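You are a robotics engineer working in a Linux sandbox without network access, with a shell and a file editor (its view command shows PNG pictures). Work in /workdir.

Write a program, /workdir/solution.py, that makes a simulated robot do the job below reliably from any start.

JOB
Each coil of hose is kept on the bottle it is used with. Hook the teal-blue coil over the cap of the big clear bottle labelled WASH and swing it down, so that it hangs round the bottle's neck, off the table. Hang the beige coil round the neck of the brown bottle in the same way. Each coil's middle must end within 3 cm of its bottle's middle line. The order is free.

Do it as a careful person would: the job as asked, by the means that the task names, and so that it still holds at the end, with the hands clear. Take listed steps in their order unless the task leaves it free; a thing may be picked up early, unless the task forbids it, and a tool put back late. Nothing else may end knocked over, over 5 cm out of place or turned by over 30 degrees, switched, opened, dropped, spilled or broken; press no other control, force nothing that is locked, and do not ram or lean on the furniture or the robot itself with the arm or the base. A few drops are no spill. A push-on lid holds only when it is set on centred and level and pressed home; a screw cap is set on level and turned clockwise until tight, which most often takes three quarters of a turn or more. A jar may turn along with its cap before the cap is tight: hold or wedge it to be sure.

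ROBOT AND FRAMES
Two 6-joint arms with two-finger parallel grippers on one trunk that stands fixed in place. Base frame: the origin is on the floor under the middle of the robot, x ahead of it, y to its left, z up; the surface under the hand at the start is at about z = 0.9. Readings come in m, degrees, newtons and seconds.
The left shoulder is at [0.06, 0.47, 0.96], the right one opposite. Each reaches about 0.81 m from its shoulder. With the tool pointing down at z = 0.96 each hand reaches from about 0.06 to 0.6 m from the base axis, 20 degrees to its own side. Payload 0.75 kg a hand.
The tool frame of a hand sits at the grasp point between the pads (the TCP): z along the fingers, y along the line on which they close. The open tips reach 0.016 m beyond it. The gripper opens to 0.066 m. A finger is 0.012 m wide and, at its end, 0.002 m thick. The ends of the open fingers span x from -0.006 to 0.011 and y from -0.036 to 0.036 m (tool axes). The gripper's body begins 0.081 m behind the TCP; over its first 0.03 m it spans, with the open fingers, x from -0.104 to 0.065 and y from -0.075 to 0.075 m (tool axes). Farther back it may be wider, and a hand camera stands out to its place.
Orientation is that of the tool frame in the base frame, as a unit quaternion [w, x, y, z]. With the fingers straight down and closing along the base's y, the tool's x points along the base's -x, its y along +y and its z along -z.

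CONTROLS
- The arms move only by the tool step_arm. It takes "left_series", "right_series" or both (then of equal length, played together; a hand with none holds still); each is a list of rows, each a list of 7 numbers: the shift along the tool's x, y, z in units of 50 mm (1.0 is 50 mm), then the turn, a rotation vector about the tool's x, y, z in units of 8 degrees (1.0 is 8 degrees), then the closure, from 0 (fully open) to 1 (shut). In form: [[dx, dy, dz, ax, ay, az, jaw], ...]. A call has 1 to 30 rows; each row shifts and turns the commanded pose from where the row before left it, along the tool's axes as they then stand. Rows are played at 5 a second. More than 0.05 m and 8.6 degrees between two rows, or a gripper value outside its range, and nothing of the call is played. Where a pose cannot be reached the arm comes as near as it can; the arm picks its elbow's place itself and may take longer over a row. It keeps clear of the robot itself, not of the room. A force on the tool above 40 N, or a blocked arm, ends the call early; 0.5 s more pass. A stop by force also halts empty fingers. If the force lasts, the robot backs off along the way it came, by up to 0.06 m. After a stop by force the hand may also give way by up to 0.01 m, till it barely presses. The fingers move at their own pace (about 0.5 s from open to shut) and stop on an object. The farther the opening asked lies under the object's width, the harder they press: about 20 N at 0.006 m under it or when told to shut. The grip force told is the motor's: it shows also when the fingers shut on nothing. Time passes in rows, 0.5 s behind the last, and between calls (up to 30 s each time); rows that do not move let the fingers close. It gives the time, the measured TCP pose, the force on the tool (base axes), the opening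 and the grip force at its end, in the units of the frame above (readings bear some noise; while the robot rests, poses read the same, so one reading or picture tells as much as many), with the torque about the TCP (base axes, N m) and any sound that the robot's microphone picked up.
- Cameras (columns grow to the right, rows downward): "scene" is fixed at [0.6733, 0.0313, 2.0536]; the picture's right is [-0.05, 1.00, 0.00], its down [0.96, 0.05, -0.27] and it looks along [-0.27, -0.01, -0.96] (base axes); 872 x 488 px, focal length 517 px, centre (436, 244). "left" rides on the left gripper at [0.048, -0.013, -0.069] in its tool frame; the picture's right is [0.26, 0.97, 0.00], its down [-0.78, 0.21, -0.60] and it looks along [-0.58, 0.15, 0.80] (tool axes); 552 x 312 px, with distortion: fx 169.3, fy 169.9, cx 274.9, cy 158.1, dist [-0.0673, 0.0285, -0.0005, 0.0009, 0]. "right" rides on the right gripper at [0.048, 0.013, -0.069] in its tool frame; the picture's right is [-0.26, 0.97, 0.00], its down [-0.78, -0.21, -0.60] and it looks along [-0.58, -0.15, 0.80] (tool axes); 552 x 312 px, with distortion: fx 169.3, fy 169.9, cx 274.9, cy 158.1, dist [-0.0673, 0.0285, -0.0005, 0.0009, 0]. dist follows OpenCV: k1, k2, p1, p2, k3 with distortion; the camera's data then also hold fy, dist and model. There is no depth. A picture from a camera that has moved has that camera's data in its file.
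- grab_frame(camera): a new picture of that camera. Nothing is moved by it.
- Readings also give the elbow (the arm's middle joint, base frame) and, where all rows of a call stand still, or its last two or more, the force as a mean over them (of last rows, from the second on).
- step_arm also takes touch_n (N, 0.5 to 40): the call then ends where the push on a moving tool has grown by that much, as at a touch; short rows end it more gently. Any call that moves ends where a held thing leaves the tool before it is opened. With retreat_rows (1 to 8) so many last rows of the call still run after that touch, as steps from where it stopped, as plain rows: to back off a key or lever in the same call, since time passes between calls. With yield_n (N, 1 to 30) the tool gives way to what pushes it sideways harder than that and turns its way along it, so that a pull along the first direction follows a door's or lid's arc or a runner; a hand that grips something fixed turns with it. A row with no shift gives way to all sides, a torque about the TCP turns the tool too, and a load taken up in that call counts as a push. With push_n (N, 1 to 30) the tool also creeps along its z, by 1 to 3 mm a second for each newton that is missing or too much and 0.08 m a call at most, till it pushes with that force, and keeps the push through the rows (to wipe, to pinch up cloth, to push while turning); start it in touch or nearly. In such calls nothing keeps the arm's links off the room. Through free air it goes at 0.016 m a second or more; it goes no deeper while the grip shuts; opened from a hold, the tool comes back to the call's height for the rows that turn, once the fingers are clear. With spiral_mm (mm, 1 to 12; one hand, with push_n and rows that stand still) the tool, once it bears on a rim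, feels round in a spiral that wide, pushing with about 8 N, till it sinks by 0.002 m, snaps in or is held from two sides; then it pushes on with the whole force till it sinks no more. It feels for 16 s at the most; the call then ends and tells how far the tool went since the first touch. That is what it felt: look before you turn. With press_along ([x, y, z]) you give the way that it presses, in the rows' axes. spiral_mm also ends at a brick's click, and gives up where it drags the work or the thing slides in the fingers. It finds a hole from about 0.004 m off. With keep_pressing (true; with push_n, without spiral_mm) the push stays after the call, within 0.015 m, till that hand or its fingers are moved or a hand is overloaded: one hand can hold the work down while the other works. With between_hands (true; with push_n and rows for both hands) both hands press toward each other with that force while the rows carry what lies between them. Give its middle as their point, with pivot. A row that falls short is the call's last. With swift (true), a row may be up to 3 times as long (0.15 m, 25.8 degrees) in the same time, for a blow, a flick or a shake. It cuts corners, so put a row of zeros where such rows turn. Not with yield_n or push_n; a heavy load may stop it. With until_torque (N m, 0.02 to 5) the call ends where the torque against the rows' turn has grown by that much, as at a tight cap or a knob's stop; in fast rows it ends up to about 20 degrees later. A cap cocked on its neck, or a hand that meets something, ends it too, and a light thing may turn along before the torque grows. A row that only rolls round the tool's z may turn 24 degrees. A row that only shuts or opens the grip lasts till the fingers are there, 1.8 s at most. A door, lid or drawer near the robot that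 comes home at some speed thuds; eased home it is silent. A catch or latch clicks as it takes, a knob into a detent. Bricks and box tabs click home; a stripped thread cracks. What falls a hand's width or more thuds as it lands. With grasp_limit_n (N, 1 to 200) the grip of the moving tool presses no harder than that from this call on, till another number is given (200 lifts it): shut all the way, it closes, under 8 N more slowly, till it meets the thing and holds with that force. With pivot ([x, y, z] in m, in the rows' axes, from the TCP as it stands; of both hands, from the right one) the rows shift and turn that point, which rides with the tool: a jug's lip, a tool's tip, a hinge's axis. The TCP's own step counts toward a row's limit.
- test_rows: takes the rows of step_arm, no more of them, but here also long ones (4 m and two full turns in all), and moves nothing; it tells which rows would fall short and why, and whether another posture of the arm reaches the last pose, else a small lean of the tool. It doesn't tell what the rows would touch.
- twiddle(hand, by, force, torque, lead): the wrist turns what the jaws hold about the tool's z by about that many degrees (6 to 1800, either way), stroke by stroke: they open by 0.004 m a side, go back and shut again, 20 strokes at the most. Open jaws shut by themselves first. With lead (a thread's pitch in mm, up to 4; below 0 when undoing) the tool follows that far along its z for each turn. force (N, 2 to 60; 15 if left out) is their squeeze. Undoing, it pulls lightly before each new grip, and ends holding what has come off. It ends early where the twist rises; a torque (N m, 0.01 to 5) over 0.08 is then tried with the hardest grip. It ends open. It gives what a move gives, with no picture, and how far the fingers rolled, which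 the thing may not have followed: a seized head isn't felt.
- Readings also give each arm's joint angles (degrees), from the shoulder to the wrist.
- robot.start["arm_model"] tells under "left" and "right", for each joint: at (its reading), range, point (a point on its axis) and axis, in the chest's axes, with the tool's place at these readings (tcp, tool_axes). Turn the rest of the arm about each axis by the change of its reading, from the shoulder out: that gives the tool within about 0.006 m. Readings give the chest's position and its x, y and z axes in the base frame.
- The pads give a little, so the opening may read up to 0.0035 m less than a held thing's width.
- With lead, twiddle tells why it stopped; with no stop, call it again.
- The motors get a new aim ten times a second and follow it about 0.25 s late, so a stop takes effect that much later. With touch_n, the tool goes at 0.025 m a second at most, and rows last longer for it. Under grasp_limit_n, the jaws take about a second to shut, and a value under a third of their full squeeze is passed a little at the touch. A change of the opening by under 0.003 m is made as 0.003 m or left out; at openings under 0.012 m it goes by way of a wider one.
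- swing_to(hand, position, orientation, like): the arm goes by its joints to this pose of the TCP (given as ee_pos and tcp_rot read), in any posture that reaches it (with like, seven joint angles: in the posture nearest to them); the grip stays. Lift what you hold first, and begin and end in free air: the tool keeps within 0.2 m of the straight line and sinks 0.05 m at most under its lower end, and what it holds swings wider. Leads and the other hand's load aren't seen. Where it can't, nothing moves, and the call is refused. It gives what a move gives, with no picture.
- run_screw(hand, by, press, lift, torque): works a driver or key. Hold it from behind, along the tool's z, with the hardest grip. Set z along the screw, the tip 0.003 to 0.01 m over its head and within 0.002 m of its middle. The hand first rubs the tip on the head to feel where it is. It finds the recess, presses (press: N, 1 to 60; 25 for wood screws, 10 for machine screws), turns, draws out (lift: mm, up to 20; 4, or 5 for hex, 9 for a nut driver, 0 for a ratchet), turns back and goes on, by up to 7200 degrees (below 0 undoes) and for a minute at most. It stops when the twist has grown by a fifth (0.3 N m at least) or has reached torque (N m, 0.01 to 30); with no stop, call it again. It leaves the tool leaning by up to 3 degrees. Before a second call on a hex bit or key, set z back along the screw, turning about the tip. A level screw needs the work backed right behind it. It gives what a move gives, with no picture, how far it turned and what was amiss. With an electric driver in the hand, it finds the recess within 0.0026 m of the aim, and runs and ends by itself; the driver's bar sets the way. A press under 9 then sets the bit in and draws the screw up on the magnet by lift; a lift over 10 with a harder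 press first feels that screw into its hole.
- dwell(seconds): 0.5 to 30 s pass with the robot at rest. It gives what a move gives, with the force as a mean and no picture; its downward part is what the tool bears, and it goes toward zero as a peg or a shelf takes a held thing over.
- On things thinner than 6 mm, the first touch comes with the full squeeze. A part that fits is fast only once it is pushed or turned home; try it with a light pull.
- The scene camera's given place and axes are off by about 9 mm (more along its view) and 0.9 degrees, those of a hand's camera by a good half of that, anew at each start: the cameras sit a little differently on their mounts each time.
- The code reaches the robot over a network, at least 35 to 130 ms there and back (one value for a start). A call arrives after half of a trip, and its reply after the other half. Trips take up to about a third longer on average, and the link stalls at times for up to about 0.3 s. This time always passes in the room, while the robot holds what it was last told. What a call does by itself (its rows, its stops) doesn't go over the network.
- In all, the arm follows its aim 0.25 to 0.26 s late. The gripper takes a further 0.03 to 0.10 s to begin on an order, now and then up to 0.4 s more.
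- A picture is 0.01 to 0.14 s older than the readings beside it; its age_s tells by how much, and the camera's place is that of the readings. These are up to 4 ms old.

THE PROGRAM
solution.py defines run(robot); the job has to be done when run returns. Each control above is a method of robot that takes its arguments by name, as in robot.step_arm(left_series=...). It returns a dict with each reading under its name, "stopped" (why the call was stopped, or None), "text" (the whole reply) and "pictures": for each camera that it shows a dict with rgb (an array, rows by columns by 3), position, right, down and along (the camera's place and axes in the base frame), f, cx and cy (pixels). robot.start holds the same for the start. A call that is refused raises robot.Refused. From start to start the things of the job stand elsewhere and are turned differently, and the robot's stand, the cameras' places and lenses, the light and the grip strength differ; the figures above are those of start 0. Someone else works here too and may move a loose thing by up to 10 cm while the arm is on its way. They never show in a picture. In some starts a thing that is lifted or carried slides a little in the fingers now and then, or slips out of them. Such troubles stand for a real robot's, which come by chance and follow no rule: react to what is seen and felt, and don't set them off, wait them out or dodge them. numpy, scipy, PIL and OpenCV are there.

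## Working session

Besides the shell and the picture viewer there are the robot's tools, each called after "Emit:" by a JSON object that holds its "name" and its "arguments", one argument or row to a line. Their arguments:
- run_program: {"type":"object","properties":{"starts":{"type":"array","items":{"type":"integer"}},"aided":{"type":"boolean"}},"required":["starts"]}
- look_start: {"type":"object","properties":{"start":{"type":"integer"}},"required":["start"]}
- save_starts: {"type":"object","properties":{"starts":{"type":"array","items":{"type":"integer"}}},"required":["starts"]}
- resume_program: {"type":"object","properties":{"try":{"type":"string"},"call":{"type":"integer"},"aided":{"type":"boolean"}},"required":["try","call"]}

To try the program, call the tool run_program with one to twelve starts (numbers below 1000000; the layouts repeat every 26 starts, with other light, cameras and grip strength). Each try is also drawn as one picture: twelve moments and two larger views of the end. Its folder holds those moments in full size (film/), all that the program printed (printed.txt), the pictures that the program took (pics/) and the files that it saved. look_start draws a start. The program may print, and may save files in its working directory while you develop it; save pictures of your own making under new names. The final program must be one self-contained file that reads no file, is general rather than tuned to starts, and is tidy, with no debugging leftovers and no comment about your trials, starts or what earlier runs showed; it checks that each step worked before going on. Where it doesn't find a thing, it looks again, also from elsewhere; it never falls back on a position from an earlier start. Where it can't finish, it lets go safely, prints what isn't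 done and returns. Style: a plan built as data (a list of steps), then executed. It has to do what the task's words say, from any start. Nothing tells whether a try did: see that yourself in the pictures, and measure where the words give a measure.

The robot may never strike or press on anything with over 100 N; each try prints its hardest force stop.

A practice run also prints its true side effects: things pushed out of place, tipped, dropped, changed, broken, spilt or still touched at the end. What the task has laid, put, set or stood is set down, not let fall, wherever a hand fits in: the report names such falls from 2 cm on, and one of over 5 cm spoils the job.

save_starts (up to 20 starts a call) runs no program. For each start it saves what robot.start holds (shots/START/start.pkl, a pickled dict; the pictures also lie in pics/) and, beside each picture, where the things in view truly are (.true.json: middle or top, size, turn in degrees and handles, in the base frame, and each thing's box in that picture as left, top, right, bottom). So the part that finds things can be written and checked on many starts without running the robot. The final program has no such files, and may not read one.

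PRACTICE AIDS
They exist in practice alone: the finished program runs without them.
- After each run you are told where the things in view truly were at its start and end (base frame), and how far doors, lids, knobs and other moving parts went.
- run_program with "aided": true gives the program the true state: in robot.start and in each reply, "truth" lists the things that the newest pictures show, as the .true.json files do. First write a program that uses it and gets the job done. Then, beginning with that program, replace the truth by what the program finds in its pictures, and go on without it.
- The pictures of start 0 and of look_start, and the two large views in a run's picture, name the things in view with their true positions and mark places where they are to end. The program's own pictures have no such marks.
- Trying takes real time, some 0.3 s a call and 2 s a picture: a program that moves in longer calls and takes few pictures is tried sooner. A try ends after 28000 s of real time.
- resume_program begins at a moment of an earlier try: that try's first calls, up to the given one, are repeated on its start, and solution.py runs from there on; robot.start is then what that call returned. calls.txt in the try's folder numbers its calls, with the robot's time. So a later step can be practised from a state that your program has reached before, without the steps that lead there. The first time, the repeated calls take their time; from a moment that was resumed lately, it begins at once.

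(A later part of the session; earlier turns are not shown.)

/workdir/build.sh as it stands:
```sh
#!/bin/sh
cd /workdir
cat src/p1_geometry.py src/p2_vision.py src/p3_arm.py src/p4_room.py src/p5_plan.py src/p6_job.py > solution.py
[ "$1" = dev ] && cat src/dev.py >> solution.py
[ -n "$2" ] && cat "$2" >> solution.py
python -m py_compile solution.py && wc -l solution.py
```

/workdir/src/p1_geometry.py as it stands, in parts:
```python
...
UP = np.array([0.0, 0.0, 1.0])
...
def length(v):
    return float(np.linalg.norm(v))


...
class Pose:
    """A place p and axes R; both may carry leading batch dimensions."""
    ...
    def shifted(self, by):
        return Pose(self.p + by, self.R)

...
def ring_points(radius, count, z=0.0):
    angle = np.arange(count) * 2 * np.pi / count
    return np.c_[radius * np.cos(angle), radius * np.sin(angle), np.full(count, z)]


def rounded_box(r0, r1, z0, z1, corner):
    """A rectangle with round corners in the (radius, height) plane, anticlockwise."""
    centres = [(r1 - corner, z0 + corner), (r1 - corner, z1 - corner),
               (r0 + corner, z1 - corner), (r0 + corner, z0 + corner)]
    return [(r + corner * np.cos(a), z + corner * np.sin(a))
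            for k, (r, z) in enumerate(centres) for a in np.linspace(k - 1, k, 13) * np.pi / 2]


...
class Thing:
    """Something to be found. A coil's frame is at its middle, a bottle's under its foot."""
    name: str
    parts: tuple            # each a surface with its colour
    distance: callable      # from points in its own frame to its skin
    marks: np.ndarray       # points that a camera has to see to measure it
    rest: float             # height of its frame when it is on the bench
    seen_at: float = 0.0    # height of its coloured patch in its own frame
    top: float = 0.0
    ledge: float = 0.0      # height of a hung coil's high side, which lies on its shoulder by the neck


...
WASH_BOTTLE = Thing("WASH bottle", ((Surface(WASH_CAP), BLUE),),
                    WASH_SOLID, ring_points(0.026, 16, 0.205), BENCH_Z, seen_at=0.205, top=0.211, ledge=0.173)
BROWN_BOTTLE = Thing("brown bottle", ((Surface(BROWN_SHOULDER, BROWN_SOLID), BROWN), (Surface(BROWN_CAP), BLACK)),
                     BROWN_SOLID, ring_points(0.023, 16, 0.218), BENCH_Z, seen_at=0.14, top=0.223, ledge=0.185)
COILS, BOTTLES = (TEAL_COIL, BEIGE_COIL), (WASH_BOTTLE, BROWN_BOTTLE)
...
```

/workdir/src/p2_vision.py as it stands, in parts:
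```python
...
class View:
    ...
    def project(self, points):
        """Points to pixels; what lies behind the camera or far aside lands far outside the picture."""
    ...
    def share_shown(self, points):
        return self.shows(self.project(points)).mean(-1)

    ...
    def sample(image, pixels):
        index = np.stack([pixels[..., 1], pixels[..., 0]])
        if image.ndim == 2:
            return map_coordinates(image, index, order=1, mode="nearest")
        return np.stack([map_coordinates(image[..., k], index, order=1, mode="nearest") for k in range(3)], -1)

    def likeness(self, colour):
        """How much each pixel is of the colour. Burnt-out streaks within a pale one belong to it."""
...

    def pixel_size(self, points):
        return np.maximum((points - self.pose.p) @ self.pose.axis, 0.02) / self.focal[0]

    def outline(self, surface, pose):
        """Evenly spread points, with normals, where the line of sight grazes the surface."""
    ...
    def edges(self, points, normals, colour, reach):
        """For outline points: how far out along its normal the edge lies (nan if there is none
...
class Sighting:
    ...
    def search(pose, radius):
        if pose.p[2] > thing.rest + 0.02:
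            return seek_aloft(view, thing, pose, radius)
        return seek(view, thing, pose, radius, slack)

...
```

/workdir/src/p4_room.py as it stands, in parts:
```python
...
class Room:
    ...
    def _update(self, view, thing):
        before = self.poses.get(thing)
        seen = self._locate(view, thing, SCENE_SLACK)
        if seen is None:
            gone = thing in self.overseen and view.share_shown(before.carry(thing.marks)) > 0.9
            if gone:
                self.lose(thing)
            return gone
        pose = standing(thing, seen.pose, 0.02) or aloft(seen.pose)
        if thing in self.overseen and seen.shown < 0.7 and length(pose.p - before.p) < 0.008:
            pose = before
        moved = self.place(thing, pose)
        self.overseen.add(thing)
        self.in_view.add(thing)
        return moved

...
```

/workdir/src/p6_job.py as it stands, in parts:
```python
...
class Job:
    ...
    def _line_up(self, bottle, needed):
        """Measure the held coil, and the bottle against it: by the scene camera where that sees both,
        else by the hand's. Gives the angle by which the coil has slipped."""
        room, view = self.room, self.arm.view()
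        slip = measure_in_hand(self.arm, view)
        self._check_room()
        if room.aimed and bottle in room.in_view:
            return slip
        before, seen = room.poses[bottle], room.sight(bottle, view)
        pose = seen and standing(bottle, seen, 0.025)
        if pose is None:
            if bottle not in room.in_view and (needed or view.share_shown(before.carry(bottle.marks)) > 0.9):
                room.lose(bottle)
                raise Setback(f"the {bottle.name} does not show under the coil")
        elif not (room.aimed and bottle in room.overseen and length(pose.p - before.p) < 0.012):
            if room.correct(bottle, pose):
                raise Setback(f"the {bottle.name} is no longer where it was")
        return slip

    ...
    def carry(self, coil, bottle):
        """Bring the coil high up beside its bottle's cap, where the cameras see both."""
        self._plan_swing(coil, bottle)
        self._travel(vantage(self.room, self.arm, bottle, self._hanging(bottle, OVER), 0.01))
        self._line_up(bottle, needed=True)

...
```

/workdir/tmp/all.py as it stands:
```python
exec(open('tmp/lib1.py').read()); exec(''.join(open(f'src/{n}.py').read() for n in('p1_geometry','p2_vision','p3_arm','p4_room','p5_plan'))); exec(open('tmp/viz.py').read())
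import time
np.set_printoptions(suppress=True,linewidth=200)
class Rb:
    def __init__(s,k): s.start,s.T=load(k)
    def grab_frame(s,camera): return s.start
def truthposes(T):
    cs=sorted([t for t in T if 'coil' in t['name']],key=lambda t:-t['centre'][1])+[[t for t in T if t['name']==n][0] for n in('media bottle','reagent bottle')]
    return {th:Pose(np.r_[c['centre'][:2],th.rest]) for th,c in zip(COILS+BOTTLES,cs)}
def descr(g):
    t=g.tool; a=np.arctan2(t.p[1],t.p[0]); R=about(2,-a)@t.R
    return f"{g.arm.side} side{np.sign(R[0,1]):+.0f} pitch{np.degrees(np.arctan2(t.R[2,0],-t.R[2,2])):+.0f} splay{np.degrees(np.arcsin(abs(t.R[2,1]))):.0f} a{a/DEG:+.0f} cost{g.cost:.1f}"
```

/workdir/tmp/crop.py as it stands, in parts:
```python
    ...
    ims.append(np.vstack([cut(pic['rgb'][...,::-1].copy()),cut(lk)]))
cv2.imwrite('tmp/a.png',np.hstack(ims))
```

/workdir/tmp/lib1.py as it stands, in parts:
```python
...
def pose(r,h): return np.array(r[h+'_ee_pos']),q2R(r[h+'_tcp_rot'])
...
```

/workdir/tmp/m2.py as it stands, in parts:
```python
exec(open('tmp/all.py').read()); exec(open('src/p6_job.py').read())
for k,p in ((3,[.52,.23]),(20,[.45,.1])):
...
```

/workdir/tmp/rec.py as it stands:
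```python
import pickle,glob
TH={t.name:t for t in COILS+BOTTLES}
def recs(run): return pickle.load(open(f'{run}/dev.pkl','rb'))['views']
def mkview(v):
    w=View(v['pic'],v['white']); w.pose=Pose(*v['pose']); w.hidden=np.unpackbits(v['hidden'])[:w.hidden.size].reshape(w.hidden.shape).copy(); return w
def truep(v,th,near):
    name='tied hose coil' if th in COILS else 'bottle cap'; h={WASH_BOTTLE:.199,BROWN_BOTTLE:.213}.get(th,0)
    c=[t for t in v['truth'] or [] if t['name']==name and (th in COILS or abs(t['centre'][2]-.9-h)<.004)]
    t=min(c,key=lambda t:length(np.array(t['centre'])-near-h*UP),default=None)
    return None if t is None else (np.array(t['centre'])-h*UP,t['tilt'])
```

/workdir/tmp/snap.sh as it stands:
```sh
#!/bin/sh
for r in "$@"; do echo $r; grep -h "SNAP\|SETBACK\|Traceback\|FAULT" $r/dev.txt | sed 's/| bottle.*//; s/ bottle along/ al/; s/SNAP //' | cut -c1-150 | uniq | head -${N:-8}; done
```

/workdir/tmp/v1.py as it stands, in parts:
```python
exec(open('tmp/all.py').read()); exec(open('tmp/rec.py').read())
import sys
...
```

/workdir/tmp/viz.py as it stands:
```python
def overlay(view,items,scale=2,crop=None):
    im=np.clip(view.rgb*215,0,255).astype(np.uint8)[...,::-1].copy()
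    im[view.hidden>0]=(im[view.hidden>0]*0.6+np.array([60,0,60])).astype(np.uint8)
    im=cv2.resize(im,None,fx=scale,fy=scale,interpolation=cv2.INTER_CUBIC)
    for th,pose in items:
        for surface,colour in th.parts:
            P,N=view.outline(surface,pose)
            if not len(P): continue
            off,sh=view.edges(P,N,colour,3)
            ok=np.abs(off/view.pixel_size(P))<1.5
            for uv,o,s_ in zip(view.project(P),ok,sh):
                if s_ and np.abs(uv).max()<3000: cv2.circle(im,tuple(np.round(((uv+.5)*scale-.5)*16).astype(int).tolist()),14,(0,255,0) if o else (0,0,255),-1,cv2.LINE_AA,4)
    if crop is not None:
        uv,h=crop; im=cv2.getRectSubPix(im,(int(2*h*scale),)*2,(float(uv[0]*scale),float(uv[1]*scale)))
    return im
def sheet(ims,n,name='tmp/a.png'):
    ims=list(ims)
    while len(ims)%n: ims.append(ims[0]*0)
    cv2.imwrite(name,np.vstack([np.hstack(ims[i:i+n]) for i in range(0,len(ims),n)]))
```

```bash
cd /workdir; for k in 1000 1011; do grep -B4 "SETBACK" runs/018_start$k/dev.txt | grep "pic.*brown" | cut -c1-150 | head -12; done
cat > tmp/v2.py <<'E'
exec(open('tmp/all.py').read()); exec(open('tmp/rec.py').read())
import sys,re
ims=[]
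for k in (1000,1011):
    run=f'runs/018_start{k}'; L=open(run+'/dev.txt').read().split('\n')
    ns=[int(re.search(r'pic(\d+)',[l for l in L[i-5:i] if 'brown' in l][-1]).group(1)) for i,l in enumerate(L) if 'SETBACK' in l]
    R=recs(run)
    for n in (ns[0],ns[-1]):
        v=[v for v in R if v['n']==n and v['thing']=='brown bottle'][0]; w=mkview(v)
        last=[u for u in R if u['n']<n and u['thing']=='brown bottle' and u['seen'] is not None][-1]; p=Pose(*last['seen'])
        c=w.project(p.p+.18*UP).astype(int); S=4; x0,y0=c-40
        im=cv2.resize(v['pic']['rgb'][y0:y0+80,x0:x0+80],None,fx=S,fy=S,interpolation=cv2.INTER_CUBIC)
        hid=cv2.resize(w.hidden[y0:y0+80,x0:x0+80],None,fx=S,fy=S,interpolation=cv2.INTER_NEAREST)
        cs,_=cv2.findContours(hid,cv2.RETR_LIST,cv2.CHAIN_APPROX_NONE); cv2.drawContours(im,cs,-1,(255,0,255),1)
        for surf,col in BROWN_BOTTLE.parts:
            pts,nr=w.outline(surf,p); off,sh=w.edges(pts,nr,col,4)
            for q,o,s in zip(w.project(pts),off,sh): cv2.circle(im,tuple(((q-[x0,y0]+.5)*S).astype(int)),2,(0,255,0) if not np.isnan(o) else (255,0,0) if s else (0,0,255),-1)
        ims.append(im)
cv2.imwrite('tmp/a.png',np.hstack(ims)[...,::-1])
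E
python3 tmp/v2.py
```

```text
    pic31 scene brown bottle: score 0.22 (sup 0.31 shown 0.58 n 19) NOT FOUND
    pic38 scene brown bottle: score 0.42 (sup 0.52 shown 0.64 n 34) NOT FOUND
    pic45 scene brown bottle: score 0.35 (sup 0.43 shown 0.65 n 30) NOT FOUND
    pic52 scene brown bottle: score 0.37 (sup 0.46 shown 0.65 n 32) NOT FOUND
    pic67 scene brown bottle: score 0.39 (sup 0.52 shown 0.56 n 31) NOT FOUND
    pic74 scene brown bottle: score 0.35 (sup 0.52 shown 0.44 n 24) NOT FOUND
    pic31 scene brown bottle: score 0.12 (sup 0.43 shown 0.30 n 10) NOT FOUND
    pic38 scene brown bottle: score 0.05 (sup 0.35 shown 0.23 n 6) NOT FOUND
    pic45 scene brown bottle: score 0.04 (sup 0.26 shown 0.30 n 6) NOT FOUND
    pic52 scene brown bottle: score 0.30 (sup 0.57 shown 0.40 n 17) NOT FOUND
    pic67 scene brown bottle: score 0.27 (sup 0.45 shown 0.50 n 17) NOT FOUND
    pic74 scene brown bottle: score 0.25 (sup 0.40 shown 0.57 n 17) NOT FOUND
    pic81 scene brown bottle: score 0.35 (sup 0.47 shown 0.58 n 21) NOT FOUND
    pic88 scene brown bottle: score 0.21 (sup 0.38 shown 0.54 n 15) NOT FOUND
    pic103 scene brown bottle: score 0.30 (sup 0.49 shown 0.48 n 18) NOT FOUND
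    pic110 scene brown bottle: score 0.42 (sup 0.59 shown 0.51 n 23) NOT FOUND
    pic117 scene brown bottle: score 0.41 (sup 0.54 shown 0.58 n 25) NOT FOUND
```

View /workdir/tmp/a.png

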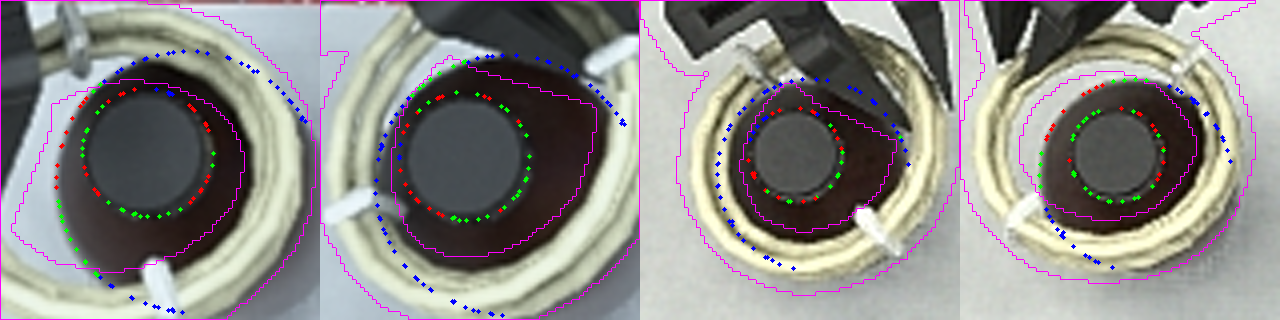

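```bash
cd /workdir; python3 - <<'E'
p='src/p1_geometry.py'; s=open(p).read()
s=s.replace('''def rounded_box(''','''def disc_points(radius, z):
    return np.vstack([ring_points(radius, 16, z), ring_points(radius / 2, 12, z)])


def rounded_box(''')
s=s.replace("ring_points(0.026, 16, 0.205)","disc_points(0.026, 0.208)").replace("ring_points(0.023, 16, 0.218)","disc_points(0.023, 0.22)")
s=s.replace("    parts: tuple            # each a surface with its colour\n","    parts: tuple            # each a surface with its colour, from the lowest up\n")
s=s.replace("# points that a camera has to see to measure it","# points on its top part that a camera has to see to measure it")
open(p,'w').write(s)
p='src/p2_vision.py'; s=open(p).read()
s=s.replace('''    def pixel_size(self, points):''','''    def rules_out(self, thing, pose):
        """Whether the picture shows the thing's place, but hardly any of its colour there."""
        marks, (_, colour) = pose.carry(thing.marks), thing.parts[-1]
        return self.share_shown(marks) > 0.9 and self.sample(self.likeness(colour), self.project(marks)).mean() < 0.2

    def pixel_size(self, points):''')
open(p,'w').write(s)
p='src/p4_room.py'; s=open(p).read()
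s=s.replace("view.share_shown(before.carry(thing.marks)) > 0.9","view.rules_out(thing, before)")
open(p,'w').write(s)
p='src/p6_job.py'; s=open(p).read()
s=s.replace("view.share_shown(before.carry(bottle.marks)) > 0.9","view.rules_out(bottle, before)")
open(p,'w').write(s)
E
cat > tmp/v3.py <<'E'
exec(open('tmp/all.py').read()); exec(open('tmp/rec.py').read())
import sys,collections
D=collections.defaultdict(list); rng=np.random.default_rng(0)
for run in sys.argv[1:]:
    last={}; cache_={}
    for v in recs(run):
        th=TH[v['thing']]
        if v['tag']!='locate': continue
        hand=v['pic']['rgb'].shape[1]!=872 or 'dist' in v['pic']
        if th in last and (th in BOTTLES or last[th].p[2]<.92 or last[th].p[2]>1):
            w=mkview(v); p=last[th]
            if v['seen'] is None or length(v['seen'][0]-p.p)<.025:
                a=rng.uniform(0,6.28)
                for tag,q in (('here',p),('moved',p.shifted(rng.uniform(.05,.1)*np.array([np.cos(a),np.sin(a),0])))):
                    m=q.carry(th.marks)
                    if w.share_shown(m)>.9: D[th.name,hand,tag,v['seen'] is None and tag=='here'].append(w.sample(w.likeness(th.parts[-1][1]),w.project(m)).mean())
        if v['seen'] is not None and not hand: last[th]=Pose(*v['seen'])
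for k in sorted(D): print(k,len(D[k]),np.percentile(D[k],[0,5,50,90,100]).round(2), 'below',np.mean(np.array(D[k])<.2).round(2))
E
python3 tmp/v3.py runs/018_start10{00,01,03,05,07,09,11} runs/016_*
```

```text
Traceback (most recent call last):
  File "/workdir/tmp/v3.py", line 11, in <module>
    w=mkview(v); p=last[th]
  File "<string>", line 5, in mkview
ValueError: cannot reshape array of size 172224 into shape (488,872)
```

```bash
cd /workdir && ./build.sh && wc -l solution.py && sed -n 1,520p solution.py
```

```text
1469 solution.py
1469 solution.py
"""Hang each coil of hose round the neck of its bottle.

The scene camera finds the things. A hand's camera measures the coil before it is taken and as it
sits in the fingers; the scene camera then lines the held coil up with the cap.
Lengths are in metres and angles in radians; places are in the base frame unless named otherwise.
"""
from collections import Counter
from contextlib import suppress
from copy import copy
from dataclasses import dataclass, field, replace
from functools import cache
from itertools import dropwhile, product

import cv2
import numpy as np
from scipy.interpolate import make_interp_spline
from scipy.ndimage import map_coordinates, maximum_position
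from scipy.optimize import minimize
from scipy.spatial.transform import Rotation

DEG = np.pi / 180
UP = np.array([0.0, 0.0, 1.0])
BENCH_Z = 0.9


class Setback(Exception):
    """A step did not work out; the task it belongs to has to be taken up again."""


# ---------------------------------------------------------------- geometry

def unit(v):
    return v / np.maximum(np.linalg.norm(v, axis=-1, keepdims=True), 1e-12)


def length(v):
    return float(np.linalg.norm(v))


def about(axis, angle):
    """Rotation matrices about a coordinate axis (0, 1 or 2)."""
    angle = np.asarray(angle, float)
    i, j = (axis + 1) % 3, (axis + 2) % 3
    matrix = np.zeros(angle.shape + (3, 3))
    matrix[..., axis, axis] = 1
    matrix[..., i, i] = matrix[..., j, j] = np.cos(angle)
    matrix[..., j, i] = np.sin(angle)
    matrix[..., i, j] = -np.sin(angle)
    return matrix


def turn(rotation_vector):
    return Rotation.from_rotvec(rotation_vector).as_matrix()


def turn_vector(matrix):
    return Rotation.from_matrix(matrix).as_rotvec()


def turn_between(a, b):
    """The smallest rotation that takes the unit vector a to the unit vector b."""
    axis = np.cross(a, b)
    return turn(unit(axis) * np.arctan2(length(axis), a @ b))


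@dataclass(frozen=True)
class Pose:
    """A place p and axes R; both may carry leading batch dimensions."""
    p: np.ndarray
    R: np.ndarray = field(default_factory=lambda: np.eye(3))

    def __matmul__(self, other):
        return Pose(self.p + (self.R @ other.p[..., None])[..., 0], self.R @ other.R)

    def __getitem__(self, index):
        return Pose(self.p[index], self.R[index])

    def inverse(self):
        back = np.swapaxes(self.R, -1, -2)
        return Pose(-(back @ self.p[..., None])[..., 0], back)

    def carry(self, points):
        return points @ np.swapaxes(self.R, -1, -2) + self.p[..., None, :]

    def shifted(self, by):
        return Pose(self.p + by, self.R)

    @property
    def axis(self):
        return self.R[..., 2]

    @property
    def lean(self):
        return np.arccos(np.clip(self.R[..., 2, 2], -1, 1))


def grid(*axes):
    """All combinations of the given values, one to a row."""
    return np.array(list(product(*axes)), float)


def between(a, b, count):
    """`count` evenly spaced poses from just after a up to b."""
    share = np.linspace(0, 1, count + 1)[1:, None]
    return Pose(a.p + share * (b.p - a.p), turn(share * turn_vector(b.R @ a.R.T)) @ a.R)


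def pairings(outer, inner):
    """Every pose of `outer` followed by every one of `inner`, along the first batch dimension."""
    pairs = outer[(slice(None),) + (None,) * (inner.p.ndim - 1)] @ inner
    return Pose(pairs.p.reshape(-1, *inner.p.shape[1:]), pairs.R.reshape(-1, *inner.R.shape[1:]))


def shifts(xs, ys, zs):
    places = grid(xs, ys, zs)
    return Pose(places, np.tile(np.eye(3), (len(places), 1, 1)))


def turns_about(pivot, turns):
    return Pose(pivot - turns @ pivot, turns)


def angle_between(a, b):
    return length(turn_vector(a.R.T @ b.R))


def ring_points(radius, count, z=0.0):
    angle = np.arange(count) * 2 * np.pi / count
    return np.c_[radius * np.cos(angle), radius * np.sin(angle), np.full(count, z)]


def disc_points(radius, z):
    return np.vstack([ring_points(radius, 16, z), ring_points(radius / 2, 12, z)])


def rounded_box(r0, r1, z0, z1, corner):
    """A rectangle with round corners in the (radius, height) plane, anticlockwise."""
    centres = [(r1 - corner, z0 + corner), (r1 - corner, z1 - corner),
               (r0 + corner, z1 - corner), (r0 + corner, z0 + corner)]
    return [(r + corner * np.cos(a), z + corner * np.sin(a))
            for k, (r, z) in enumerate(centres) for a in np.linspace(k - 1, k, 13) * np.pi / 2]


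class Surface:
    """Points and outward normals of a profile turned about the z axis.
    One that can hide a part of its own outline comes with its signed distance."""

    def __init__(self, profile, distance=None, around=160, spacing=0.003):
        profile = np.asarray(profile, float)
        self.distance = distance
        places, normals = [], []
        for a, b in zip(profile[:-1], profile[1:]):
            count = int(np.ceil(length(b - a) / spacing))
            for k in range(count):
                places.append(a + (b - a) * (k + 0.5) / count)
                normals.append(unit(np.array([b[1] - a[1], a[0] - b[0]])))
        outward = ring_points(1.0, around)[:, None]
        self.points, self.normals = ((v[:, :1] * outward + v[:, 1:] * UP).reshape(-1, 3)
                                     for v in (np.array(places), np.array(normals)))


class Solid:
    """Signed distance to an upright solid of revolution that stands on the bench."""
    CELL, REACH, HEIGHT = 0.001, 0.25, 0.45

    def __init__(self, profile):
        profile = np.asarray(profile, float)
        cells = np.stack(np.mgrid[0:self.REACH:self.CELL, 0:self.HEIGHT:self.CELL], -1)
        distance = np.full(cells.shape[:2], np.inf)
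        for a, b in zip(profile[:-1], profile[1:]):
            share = np.clip((cells - a) @ (b - a) / ((b - a) @ (b - a)), 0, 1)
            distance = np.minimum(distance, np.linalg.norm(cells - a - share[..., None] * (b - a), axis=-1))
        inside = cells[..., 0] < np.interp(cells[..., 1], profile[:, 1], profile[:, 0], right=0)
        self.table = np.where(inside, -distance, distance)

    def __call__(self, offsets):
        index = np.stack([np.hypot(offsets[..., 0], offsets[..., 1]), offsets[..., 2]]) / self.CELL
        return map_coordinates(self.table, index, order=1, mode="nearest")


# ---------------------------------------------------------------- the things

def ramp(value, low, high):
    return np.clip((value - low) / (high - low), 0, 1)


def excess(a, b):
    return (a - b) / (a + b + 0.04)


def is_teal(r, g, b):
    return ramp(excess(b, r), 0.1, 0.22) * ramp((g - r) / (np.abs(b - r) + 0.01), 0.3, 0.38)


def is_blue(r, g, b):
    return ramp(excess(b, r), 0.1, 0.22) * ramp((g - r) / (np.abs(b - r) + 0.01), 0.46, 0.39)


def is_beige(r, g, b):
    glare = ramp(g, 0.9, 1)
    return (ramp(excess(g, b) + 0.018 * glare, 0.03, 0.05) * ramp(g, 0.25, 0.4)
            * ramp(np.abs(excess(r, g) - 0.015) - 0.04 * glare, 0.07, 0.04))


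def is_brown(r, g, b):
    return ramp(excess(r, g), 0.04, 0.09) * ramp(r, 0.55, 0.42)


def is_black(r, g, b):
    return ramp(np.abs(excess(r, g)) + np.abs(excess(b, g)), 0.13, 0.07) * ramp(g, 0.7, 0.58)


def is_dark(r, g, b):
    return ramp(r + g + b, 1.35, 0.95)


@dataclass(frozen=True)
class Colour:
    likeness: callable      # how much a pixel is of it
    contrast: tuple         # the channel mix that drops at its edges
    pale: bool = False      # whether it burns out to white in a bright picture


TEAL, BLUE, BEIGE = Colour(is_teal, (-1, 0, 1)), Colour(is_blue, (-1, 0, 1)), Colour(is_beige, (1, 1, -2), pale=True)
BROWN, BLACK, DARK = Colour(is_brown, (1, -1.5, -0.5)), Colour(is_black, (-2, 1.5, 0)), Colour(is_dark, (-1 / 3,) * 3)


@dataclass(frozen=True, eq=False)
class Thing:
    """Something to be found. A coil's frame is at its middle, a bottle's under its foot."""
    name: str
    parts: tuple            # each a surface with its colour, from the lowest up
    distance: callable      # from points in its own frame to its skin
    marks: np.ndarray       # points on its top part that a camera has to see to measure it
    rest: float             # height of its frame when it is on the bench
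    seen_at: float = 0.0    # height of its coloured patch in its own frame
    top: float = 0.0
    ledge: float = 0.0      # height of a hung coil's high side, which lies on its shoulder by the neck


COIL_RADIUS, COIL_HALF_WIDTH, COIL_HALF_HEIGHT, HOSE_RADIUS = 0.055, 0.0075, 0.008, 0.0045


def coil_distance(local):
    across = np.abs(np.hypot(local[..., 0], local[..., 1]) - COIL_RADIUS) - COIL_HALF_WIDTH + HOSE_RADIUS
    along = np.abs(local[..., 2]) - COIL_HALF_HEIGHT + HOSE_RADIUS
    return np.hypot(np.maximum(across, 0), np.maximum(along, 0)) - HOSE_RADIUS


COIL_SECTION = rounded_box(COIL_RADIUS - COIL_HALF_WIDTH, COIL_RADIUS + COIL_HALF_WIDTH,
                           -COIL_HALF_HEIGHT, COIL_HALF_HEIGHT, HOSE_RADIUS)
COIL_SURFACE = Surface(COIL_SECTION + COIL_SECTION[:1], coil_distance)
BROWN_SHOULDER = [(0.048, 0.1), (0.048, 0.125), (0.0474, 0.134), (0.046, 0.142), (0.0438, 0.15), (0.0408, 0.158),
                  (0.036, 0.166), (0.03, 0.174), (0.0225, 0.182), (0.017, 0.186)]
BROWN_CAP = rounded_box(0, 0.0212, 0.204, 0.223, 0.002)[:26]
BROWN_SOLID = Solid([(0.048, 0.0), *BROWN_SHOULDER, (0.017, 0.203), (0.0217, 0.204), (0.0217, 0.223), (0, 0.2231)])
WASH_CAP = rounded_box(0, 0.0236, 0.188, 0.2105, 0.002)[:26]
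WASH_SOLID = Solid([(0.0505, 0.0), (0.05, 0.118), (0.0465, 0.135), (0.0405, 0.153), (0.033, 0.165), (0.022, 0.177),
                    (0.022, 0.186), (0.0255, 0.187), (0.0255, 0.211), (0, 0.2111)])
COIL_LINE = ring_points(COIL_RADIUS, 24)
COIL_CORNERS = np.insert(COIL_SECTION[::4], 1, 0, axis=1)
COIL_REST = 0.013       # height of a coil's middle on the bench
LEDGE_RADIUS = 0.035    # from a bottle's middle line to a hung coil's high side
HANGING_TILT = 30 * DEG

TEAL_COIL = Thing("teal-blue coil", ((COIL_SURFACE, TEAL),), coil_distance, COIL_LINE, BENCH_Z + COIL_REST)
BEIGE_COIL = Thing("beige coil", ((COIL_SURFACE, BEIGE),), coil_distance, COIL_LINE, BENCH_Z + COIL_REST)
WASH_BOTTLE = Thing("WASH bottle", ((Surface(WASH_CAP), BLUE),),
                    WASH_SOLID, disc_points(0.026, 0.208), BENCH_Z, seen_at=0.205, top=0.211, ledge=0.173)
BROWN_BOTTLE = Thing("brown bottle", ((Surface(BROWN_SHOULDER, BROWN_SOLID), BROWN), (Surface(BROWN_CAP), BLACK)),
                     BROWN_SOLID, disc_points(0.023, 0.22), BENCH_Z, seen_at=0.14, top=0.223, ledge=0.185)
COILS, BOTTLES = (TEAL_COIL, BEIGE_COIL), (WASH_BOTTLE, BROWN_BOTTLE)
PAIRS = tuple(zip(COILS, BOTTLES))


# ---------------------------------------------------------------- seeing

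SURE = 0.42     # score from which a sighting counts
CLEAN = 0.8     # support from which there is no need to search on
ALOFT_SLACK = (0.01, 0.01, 0.008, 0.15, 0.15, 0.001)


class View:
    """One picture, white-balanced on the bench, with the pose of its camera.
    The tint is best taken from a picture in which little hides the bench."""

    def __init__(self, picture, tint=None):
        raw = picture["rgb"].astype(np.float32)
        self.height, self.width = raw.shape[:2]
        axes = np.array([picture[name] for name in ("right", "down", "along")], float).T
        self.pose = Pose(np.array(picture["position"], float), Rotation.from_matrix(axes).as_matrix())
        self.focal = np.array([picture["f"], picture.get("fy", picture["f"])])
        self.centre = np.array([picture["cx"], picture["cy"]])
        self.lens = np.array(picture.get("dist", np.zeros(5)), float)
        self.hidden = np.zeros((self.height, self.width), np.uint8)
        level, own_tint = self._bench_light(raw)
        self.tint = own_tint if tint is None else tint
        smooth = cv2.GaussianBlur(raw, (0, 0), 0.8)
        self.burnt = ramp(smooth[..., 2], 244, 253)
        self.rgb = (smooth / (level * self.tint)).astype(np.float32)
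        r, g, b = cv2.split(self.rgb)   # where blue is burnt out, white has no hue and blue is bluer than it looks
        self.rgb[..., 2] += self.burnt * np.maximum(np.maximum(r, g) - b, 0.45 * (b - g))
        self._colours = {}

    def _bench_light(self, raw):
        pixels = self.project(grid(np.arange(0.3, 0.75, 0.005), np.arange(-0.5, 0.6, 0.005), [BENCH_Z]))
        seen = self.sample(raw, pixels[self.shows(pixels)])
        seen = seen[(seen.min(1) > 0.68 * seen.max(1)) & (seen.min(1) > 110)]
        level = np.percentile(seen.mean(1), 75) if len(seen) > 500 else 220
        unburnt = seen[(seen.max(1) < 248) & (seen.mean(1) > 0.6 * level)]
        return level, np.median(unburnt / unburnt.mean(1, keepdims=True), 0) if len(unburnt) > 40 else np.ones(3)

    def project(self, points):
        """Points to pixels; what lies behind the camera or far aside lands far outside the picture."""
        local = (points - self.pose.p) @ self.pose.R
        depth = np.maximum(local[..., 2], 1e-4)
        x, y = local[..., 0] / depth, local[..., 1] / depth
        r2, xy = np.minimum(x * x + y * y, 4.0), np.clip(x * y, -2, 2)
        k1, k2, p1, p2, k3 = self.lens
        gain = 1 + r2 * (k1 + r2 * (k2 + r2 * k3))
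        u = x * gain + 2 * p1 * xy + p2 * (r2 + 2 * np.minimum(x * x, 4))
        v = y * gain + 2 * p2 * xy + p1 * (r2 + 2 * np.minimum(y * y, 4))
        return np.stack([u, v], -1) * self.focal + self.centre

    def on_level(self, pixel, z):
        """Where the ray through a pixel meets the level z, or None."""
        matrix = np.array([[self.focal[0], 0, self.centre[0]], [0, self.focal[1], self.centre[1]], [0, 0, 1]])
        x, y = cv2.undistortPoints(np.array([[pixel]], float), matrix, self.lens)[0, 0]
        ray = self.pose.R @ [x, y, 1]
        far = (z - self.pose.p[2]) / ray[2]
        return self.pose.p + far * ray if far > 0 else None

    def shows(self, pixels):
        inside = np.all((pixels > 2) & (pixels < [self.width - 3, self.height - 3]), -1)
        index = np.where(inside[..., None], pixels, 0).round().astype(int)
        return inside & (self.hidden[index[..., 1], index[..., 0]] == 0)

    def share_shown(self, points):
        return self.shows(self.project(points)).mean(-1)

    def hide(self, points, margin):
        """Leave out of all fits the part of the picture that this convex body covers."""
        pixels = self.project(points)
        pixels = pixels[np.abs(pixels).max(1) < 5000]
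        if len(pixels) > 2:
            hull = cv2.convexHull(pixels.round().astype(np.int32))
            cv2.fillConvexPoly(self.hidden, hull, 1)
            cv2.polylines(self.hidden, [hull], True, 1, 2 * margin + 1)

    def hide_coil(self, pose):
        sections = pose.carry(about(2, np.linspace(0, 2 * np.pi, 25)).dot(COIL_CORNERS.T).swapaxes(1, 2))
        for pair in zip(sections[:-1], sections[1:]):
            self.hide(np.vstack(pair), 2)

    @staticmethod
    def sample(image, pixels):
        index = np.stack([pixels[..., 1], pixels[..., 0]])
        if image.ndim == 2:
            return map_coordinates(image, index, order=1, mode="nearest")
        return np.stack([map_coordinates(image[..., k], index, order=1, mode="nearest") for k in range(3)], -1)

    def likeness(self, colour):
        """How much each pixel is of the colour. Burnt-out streaks within a pale one belong to it."""
        if colour not in self._colours:
            likeness = colour.likeness(*cv2.split(self.rgb))
            if colour.pale:
                closed = cv2.morphologyEx(likeness, cv2.MORPH_CLOSE, cv2.getStructuringElement(cv2.MORPH_ELLIPSE, (17, 17)))
                likeness = np.maximum(likeness, closed * cv2.dilate(self.burnt, np.ones((5, 5))))
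            self._colours[colour] = likeness
        return self._colours[colour]

    def rules_out(self, thing, pose):
        """Whether the picture shows the thing's place, but hardly any of its colour there."""
        marks, (_, colour) = pose.carry(thing.marks), thing.parts[-1]
        return self.share_shown(marks) > 0.9 and self.sample(self.likeness(colour), self.project(marks)).mean() < 0.2

    def pixel_size(self, points):
        return np.maximum((points - self.pose.p) @ self.pose.axis, 0.02) / self.focal[0]

    def outline(self, surface, pose):
        """Evenly spread points, with normals, where the line of sight grazes the surface."""
        eye = (self.pose.p - pose.p) @ pose.R
        slant = np.abs(np.sum(unit(surface.points - eye) * surface.normals, 1))
        grazing = np.flatnonzero(slant < 0.08)
        grazing = grazing[np.argsort(slant[grazing])]
        cells = np.floor(self.project(pose.carry(surface.points[grazing])) / 3) @ [1, 1e5]
        chosen = grazing[np.unique(cells, return_index=True)[1]]
        points, normals = surface.points[chosen], surface.normals[chosen]
        if surface.distance:
            beside = points + 0.002 * normals
            rays = beside[:, None] + np.linspace(-0.12, 0.12, 49)[:, None] * unit(beside - eye)[:, None]
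            bare = surface.distance(rays).min(1) > 0
            points, normals = points[bare], normals[bare]
        return pose.carry(points), normals @ pose.R.T

    def edges(self, points, normals, colour, reach):
        """For outline points: how far out along its normal the edge lies (nan if there is none
        within `reach` pixels), and whether the picture can show that point.
        A pale thing may go on unseen where the picture is burnt out, so an edge there only pushes outward."""
        size = self.pixel_size(points)
        steps = np.arange(-reach - 3, reach + 3.1, 0.5)
        pixels = self.project(points[:, None] + (steps * size[:, None])[..., None] * normals[:, None])
        shown, like = self.shows(pixels), self.sample(self.likeness(colour), pixels)
        level = self.sample(self.rgb, pixels) @ colour.contrast
        burnt = (self.sample(self.burnt, pixels) > 0.5) & colour.pale
        inside, outside = np.maximum(like[:, 2:-10], like[:, :-12]), like[:, 12:]
        drop = level[:, 4:-8] - level[:, 8:-4]
        score = np.where(shown[:, 2:-10] & shown[:, 10:-2] & (inside > 0.5) & (outside < 0.5), drop, 0)
        score[burnt[:, 12:] & (steps[6:-6] < 0)] = 0
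        best = np.clip(np.argmax(score * (1 - 0.5 * (steps[6:-6] / reach) ** 2), 1), 1, score.shape[1] - 2)
        rows = np.arange(len(points))
        before, peak, after = (drop[rows, best + k] for k in (-1, 0, 1))
        fraction = np.clip((after - before) / np.maximum(4 * peak - 2 * before - 2 * after, 1e-6), -1, 1)
        offset = (steps[6:-6][best] + 0.5 * fraction) * size
        found, middle = score[rows, best] > 0.025, len(steps) // 2
        blind = ~found & burnt[:, middle] & burnt[:, middle + 4]
        return np.where(found, offset, np.nan), shown[:, middle - 4] & shown[:, middle + 4] & ~blind


@dataclass
class Sighting:
    pose: Pose
    support: float      # share of the outline in view that lies on edges of the picture
    shown: float        # share of the outline that is in view
    count: int

    @property
    def score(self):
        return self.support * np.sqrt(self.shown) * min(self.count / 20, 1)


def settle(measure, pose, slack, reaches):
    """Move a pose till the outline that `measure(pose, reach)` gives lies on the picture's edges.
    `slack` is how far it is expected to move: along x, y, z and about x, y, z."""
    start, slack = pose, np.asarray(slack, float)
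    for reach in reaches:
        points, normals, size, offset, shown = measure(pose, reach)
        found = ~np.isnan(offset)
        slope = (np.c_[normals, np.cross(points - pose.p, normals)] / size[:, None] * slack)[found]
        miss = (offset / size)[found]
        gone = np.r_[pose.p - start.p, turn_vector(pose.R @ start.R.T)] / slack
        step, weight = np.zeros(6), np.ones(len(miss))
        for spread in (reach, reach / 2, reach / 4, reach / 4):
            weight = 0.3 / (1 + ((miss - slope @ step) / max(spread, 0.7)) ** 2) ** 2
            step = np.linalg.solve(slope.T * weight @ slope + np.eye(6), slope.T @ (weight * miss) - gone)
        pose = Pose(pose.p + step[:3] * slack[:3], turn(step[3:] * slack[3:]) @ pose.R)
    count = int(np.sum(np.abs(miss - slope @ step) < 1.5))
    return Sighting(pose, count / max(shown.sum(), count, 1), shown.sum() / max(len(shown), 1), count)


def fit(view, thing, pose, slack):
    def measure(at, within):
        columns = []
        for surface, colour in thing.parts:
            points, normals = view.outline(surface, at)
            columns.append((points, normals, view.pixel_size(points), *view.edges(points, normals, colour, within)))
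        return [np.concatenate(column) for column in zip(*columns)]

    reach = int(np.clip(0.009 / view.pixel_size(pose.p + thing.seen_at * UP), 6, 12))
    return settle(measure, pose, slack, (reach, reach, reach, max(reach // 2, 4), 4, 3, 3))


def filling(view, colour, points, normals, moves, depth):
    """For each move of an outline: by how much more the colour shows inside it than outside."""
    likeness = view.likeness(colour)
    pick = np.linspace(0, len(points) - 1, min(len(points), 120)).astype(int)
    inner, outer = (view.project(moves.carry(points[pick] + side * normals[pick])) for side in (-depth, depth))
    step = view.sample(likeness, inner) - view.sample(likeness, outer)
    return np.sum(step * (view.shows(inner) & view.shows(outer)), 1) / max(len(pick), 1)


def best_move(view, thing, pose, moves):
    score = sum(filling(view, colour, *view.outline(surface, pose), moves, 0.005) for surface, colour in thing.parts)
    return moves[np.argmax(score)] @ pose


def seek(view, thing, pose, radius, slack):
    """Fit the thing where its colours fill its outline best, within `radius` of a pose."""
    span = np.linspace(-radius, radius, 21)
    return fit(view, thing, best_move(view, thing, pose, shifts(span, span, [0])), slack)


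def seek_aloft(view, coil, pose, radius):
    """The same for a coil that is off the bench and may be tilted any way."""
    span, near, leans = np.linspace(-radius, radius, 21), np.linspace(-0.012, 0.012, 7), np.linspace(-28, 28, 5) * DEG
    pose = best_move(view, coil, Pose(pose.p), shifts(span, span, [0]))
    moves = pairings(shifts(near, near, [0]), turns_about(pose.p, turn(grid(leans, leans, [0]))))
    return fit(view, coil, best_move(view, coil, pose, moves), ALOFT_SLACK)


def patches(view, thing):
    """Poses on the bench for the largest patches of the thing's colour."""
    _, colour = thing.parts[0]
    mask = ((view.likeness(colour) > 0.5) & (view.hidden == 0)).astype(np.uint8)
    count, labels, stats, centres = cv2.connectedComponentsWithStats(mask)
    areas, centres = stats[1:, cv2.CC_STAT_AREA], centres[1:]
    if thing in BOTTLES and count > 1:
        thickness = cv2.distanceTransform(mask, cv2.DIST_L2, 5)
        rows, columns = np.transpose(maximum_position(thickness, labels, np.arange(1, count)))
        areas, centres = np.pi * thickness[rows, columns] ** 2, np.c_[columns, rows]
    poses = []
    for area, centre in sorted(zip(areas, map(tuple, centres)), reverse=True):
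        place = view.on_level(centre, thing.rest + thing.seen_at)
        if place is not None and 0.15 < place[0] < 0.9 and abs(place[1]) < 0.9:
            if 2e-4 < area * view.pixel_size(place) ** 2 < 0.05:
                poses.append(Pose(np.r_[place[:2], thing.rest]))
    return poses[:8]


def locate(view, thing, guess, slack, elsewhere=()):
    """A sighting of the thing near the guess, else wherever the picture shows it, else None."""
    def search(pose, radius):
        if pose.p[2] > thing.rest + 0.02:
            return seek_aloft(view, thing, pose, radius)
        return seek(view, thing, pose, radius, slack)

    found = [] if guess is None else [search(guess, 0.03)]
    if not (found and found[0].score > SURE and found[0].support > CLEAN):
        found += [search(pose, 0.05) for pose in (*patches(view, thing), *elsewhere)]
    return max((seen for seen in found if seen.score > SURE), key=lambda seen: seen.score, default=None)
```

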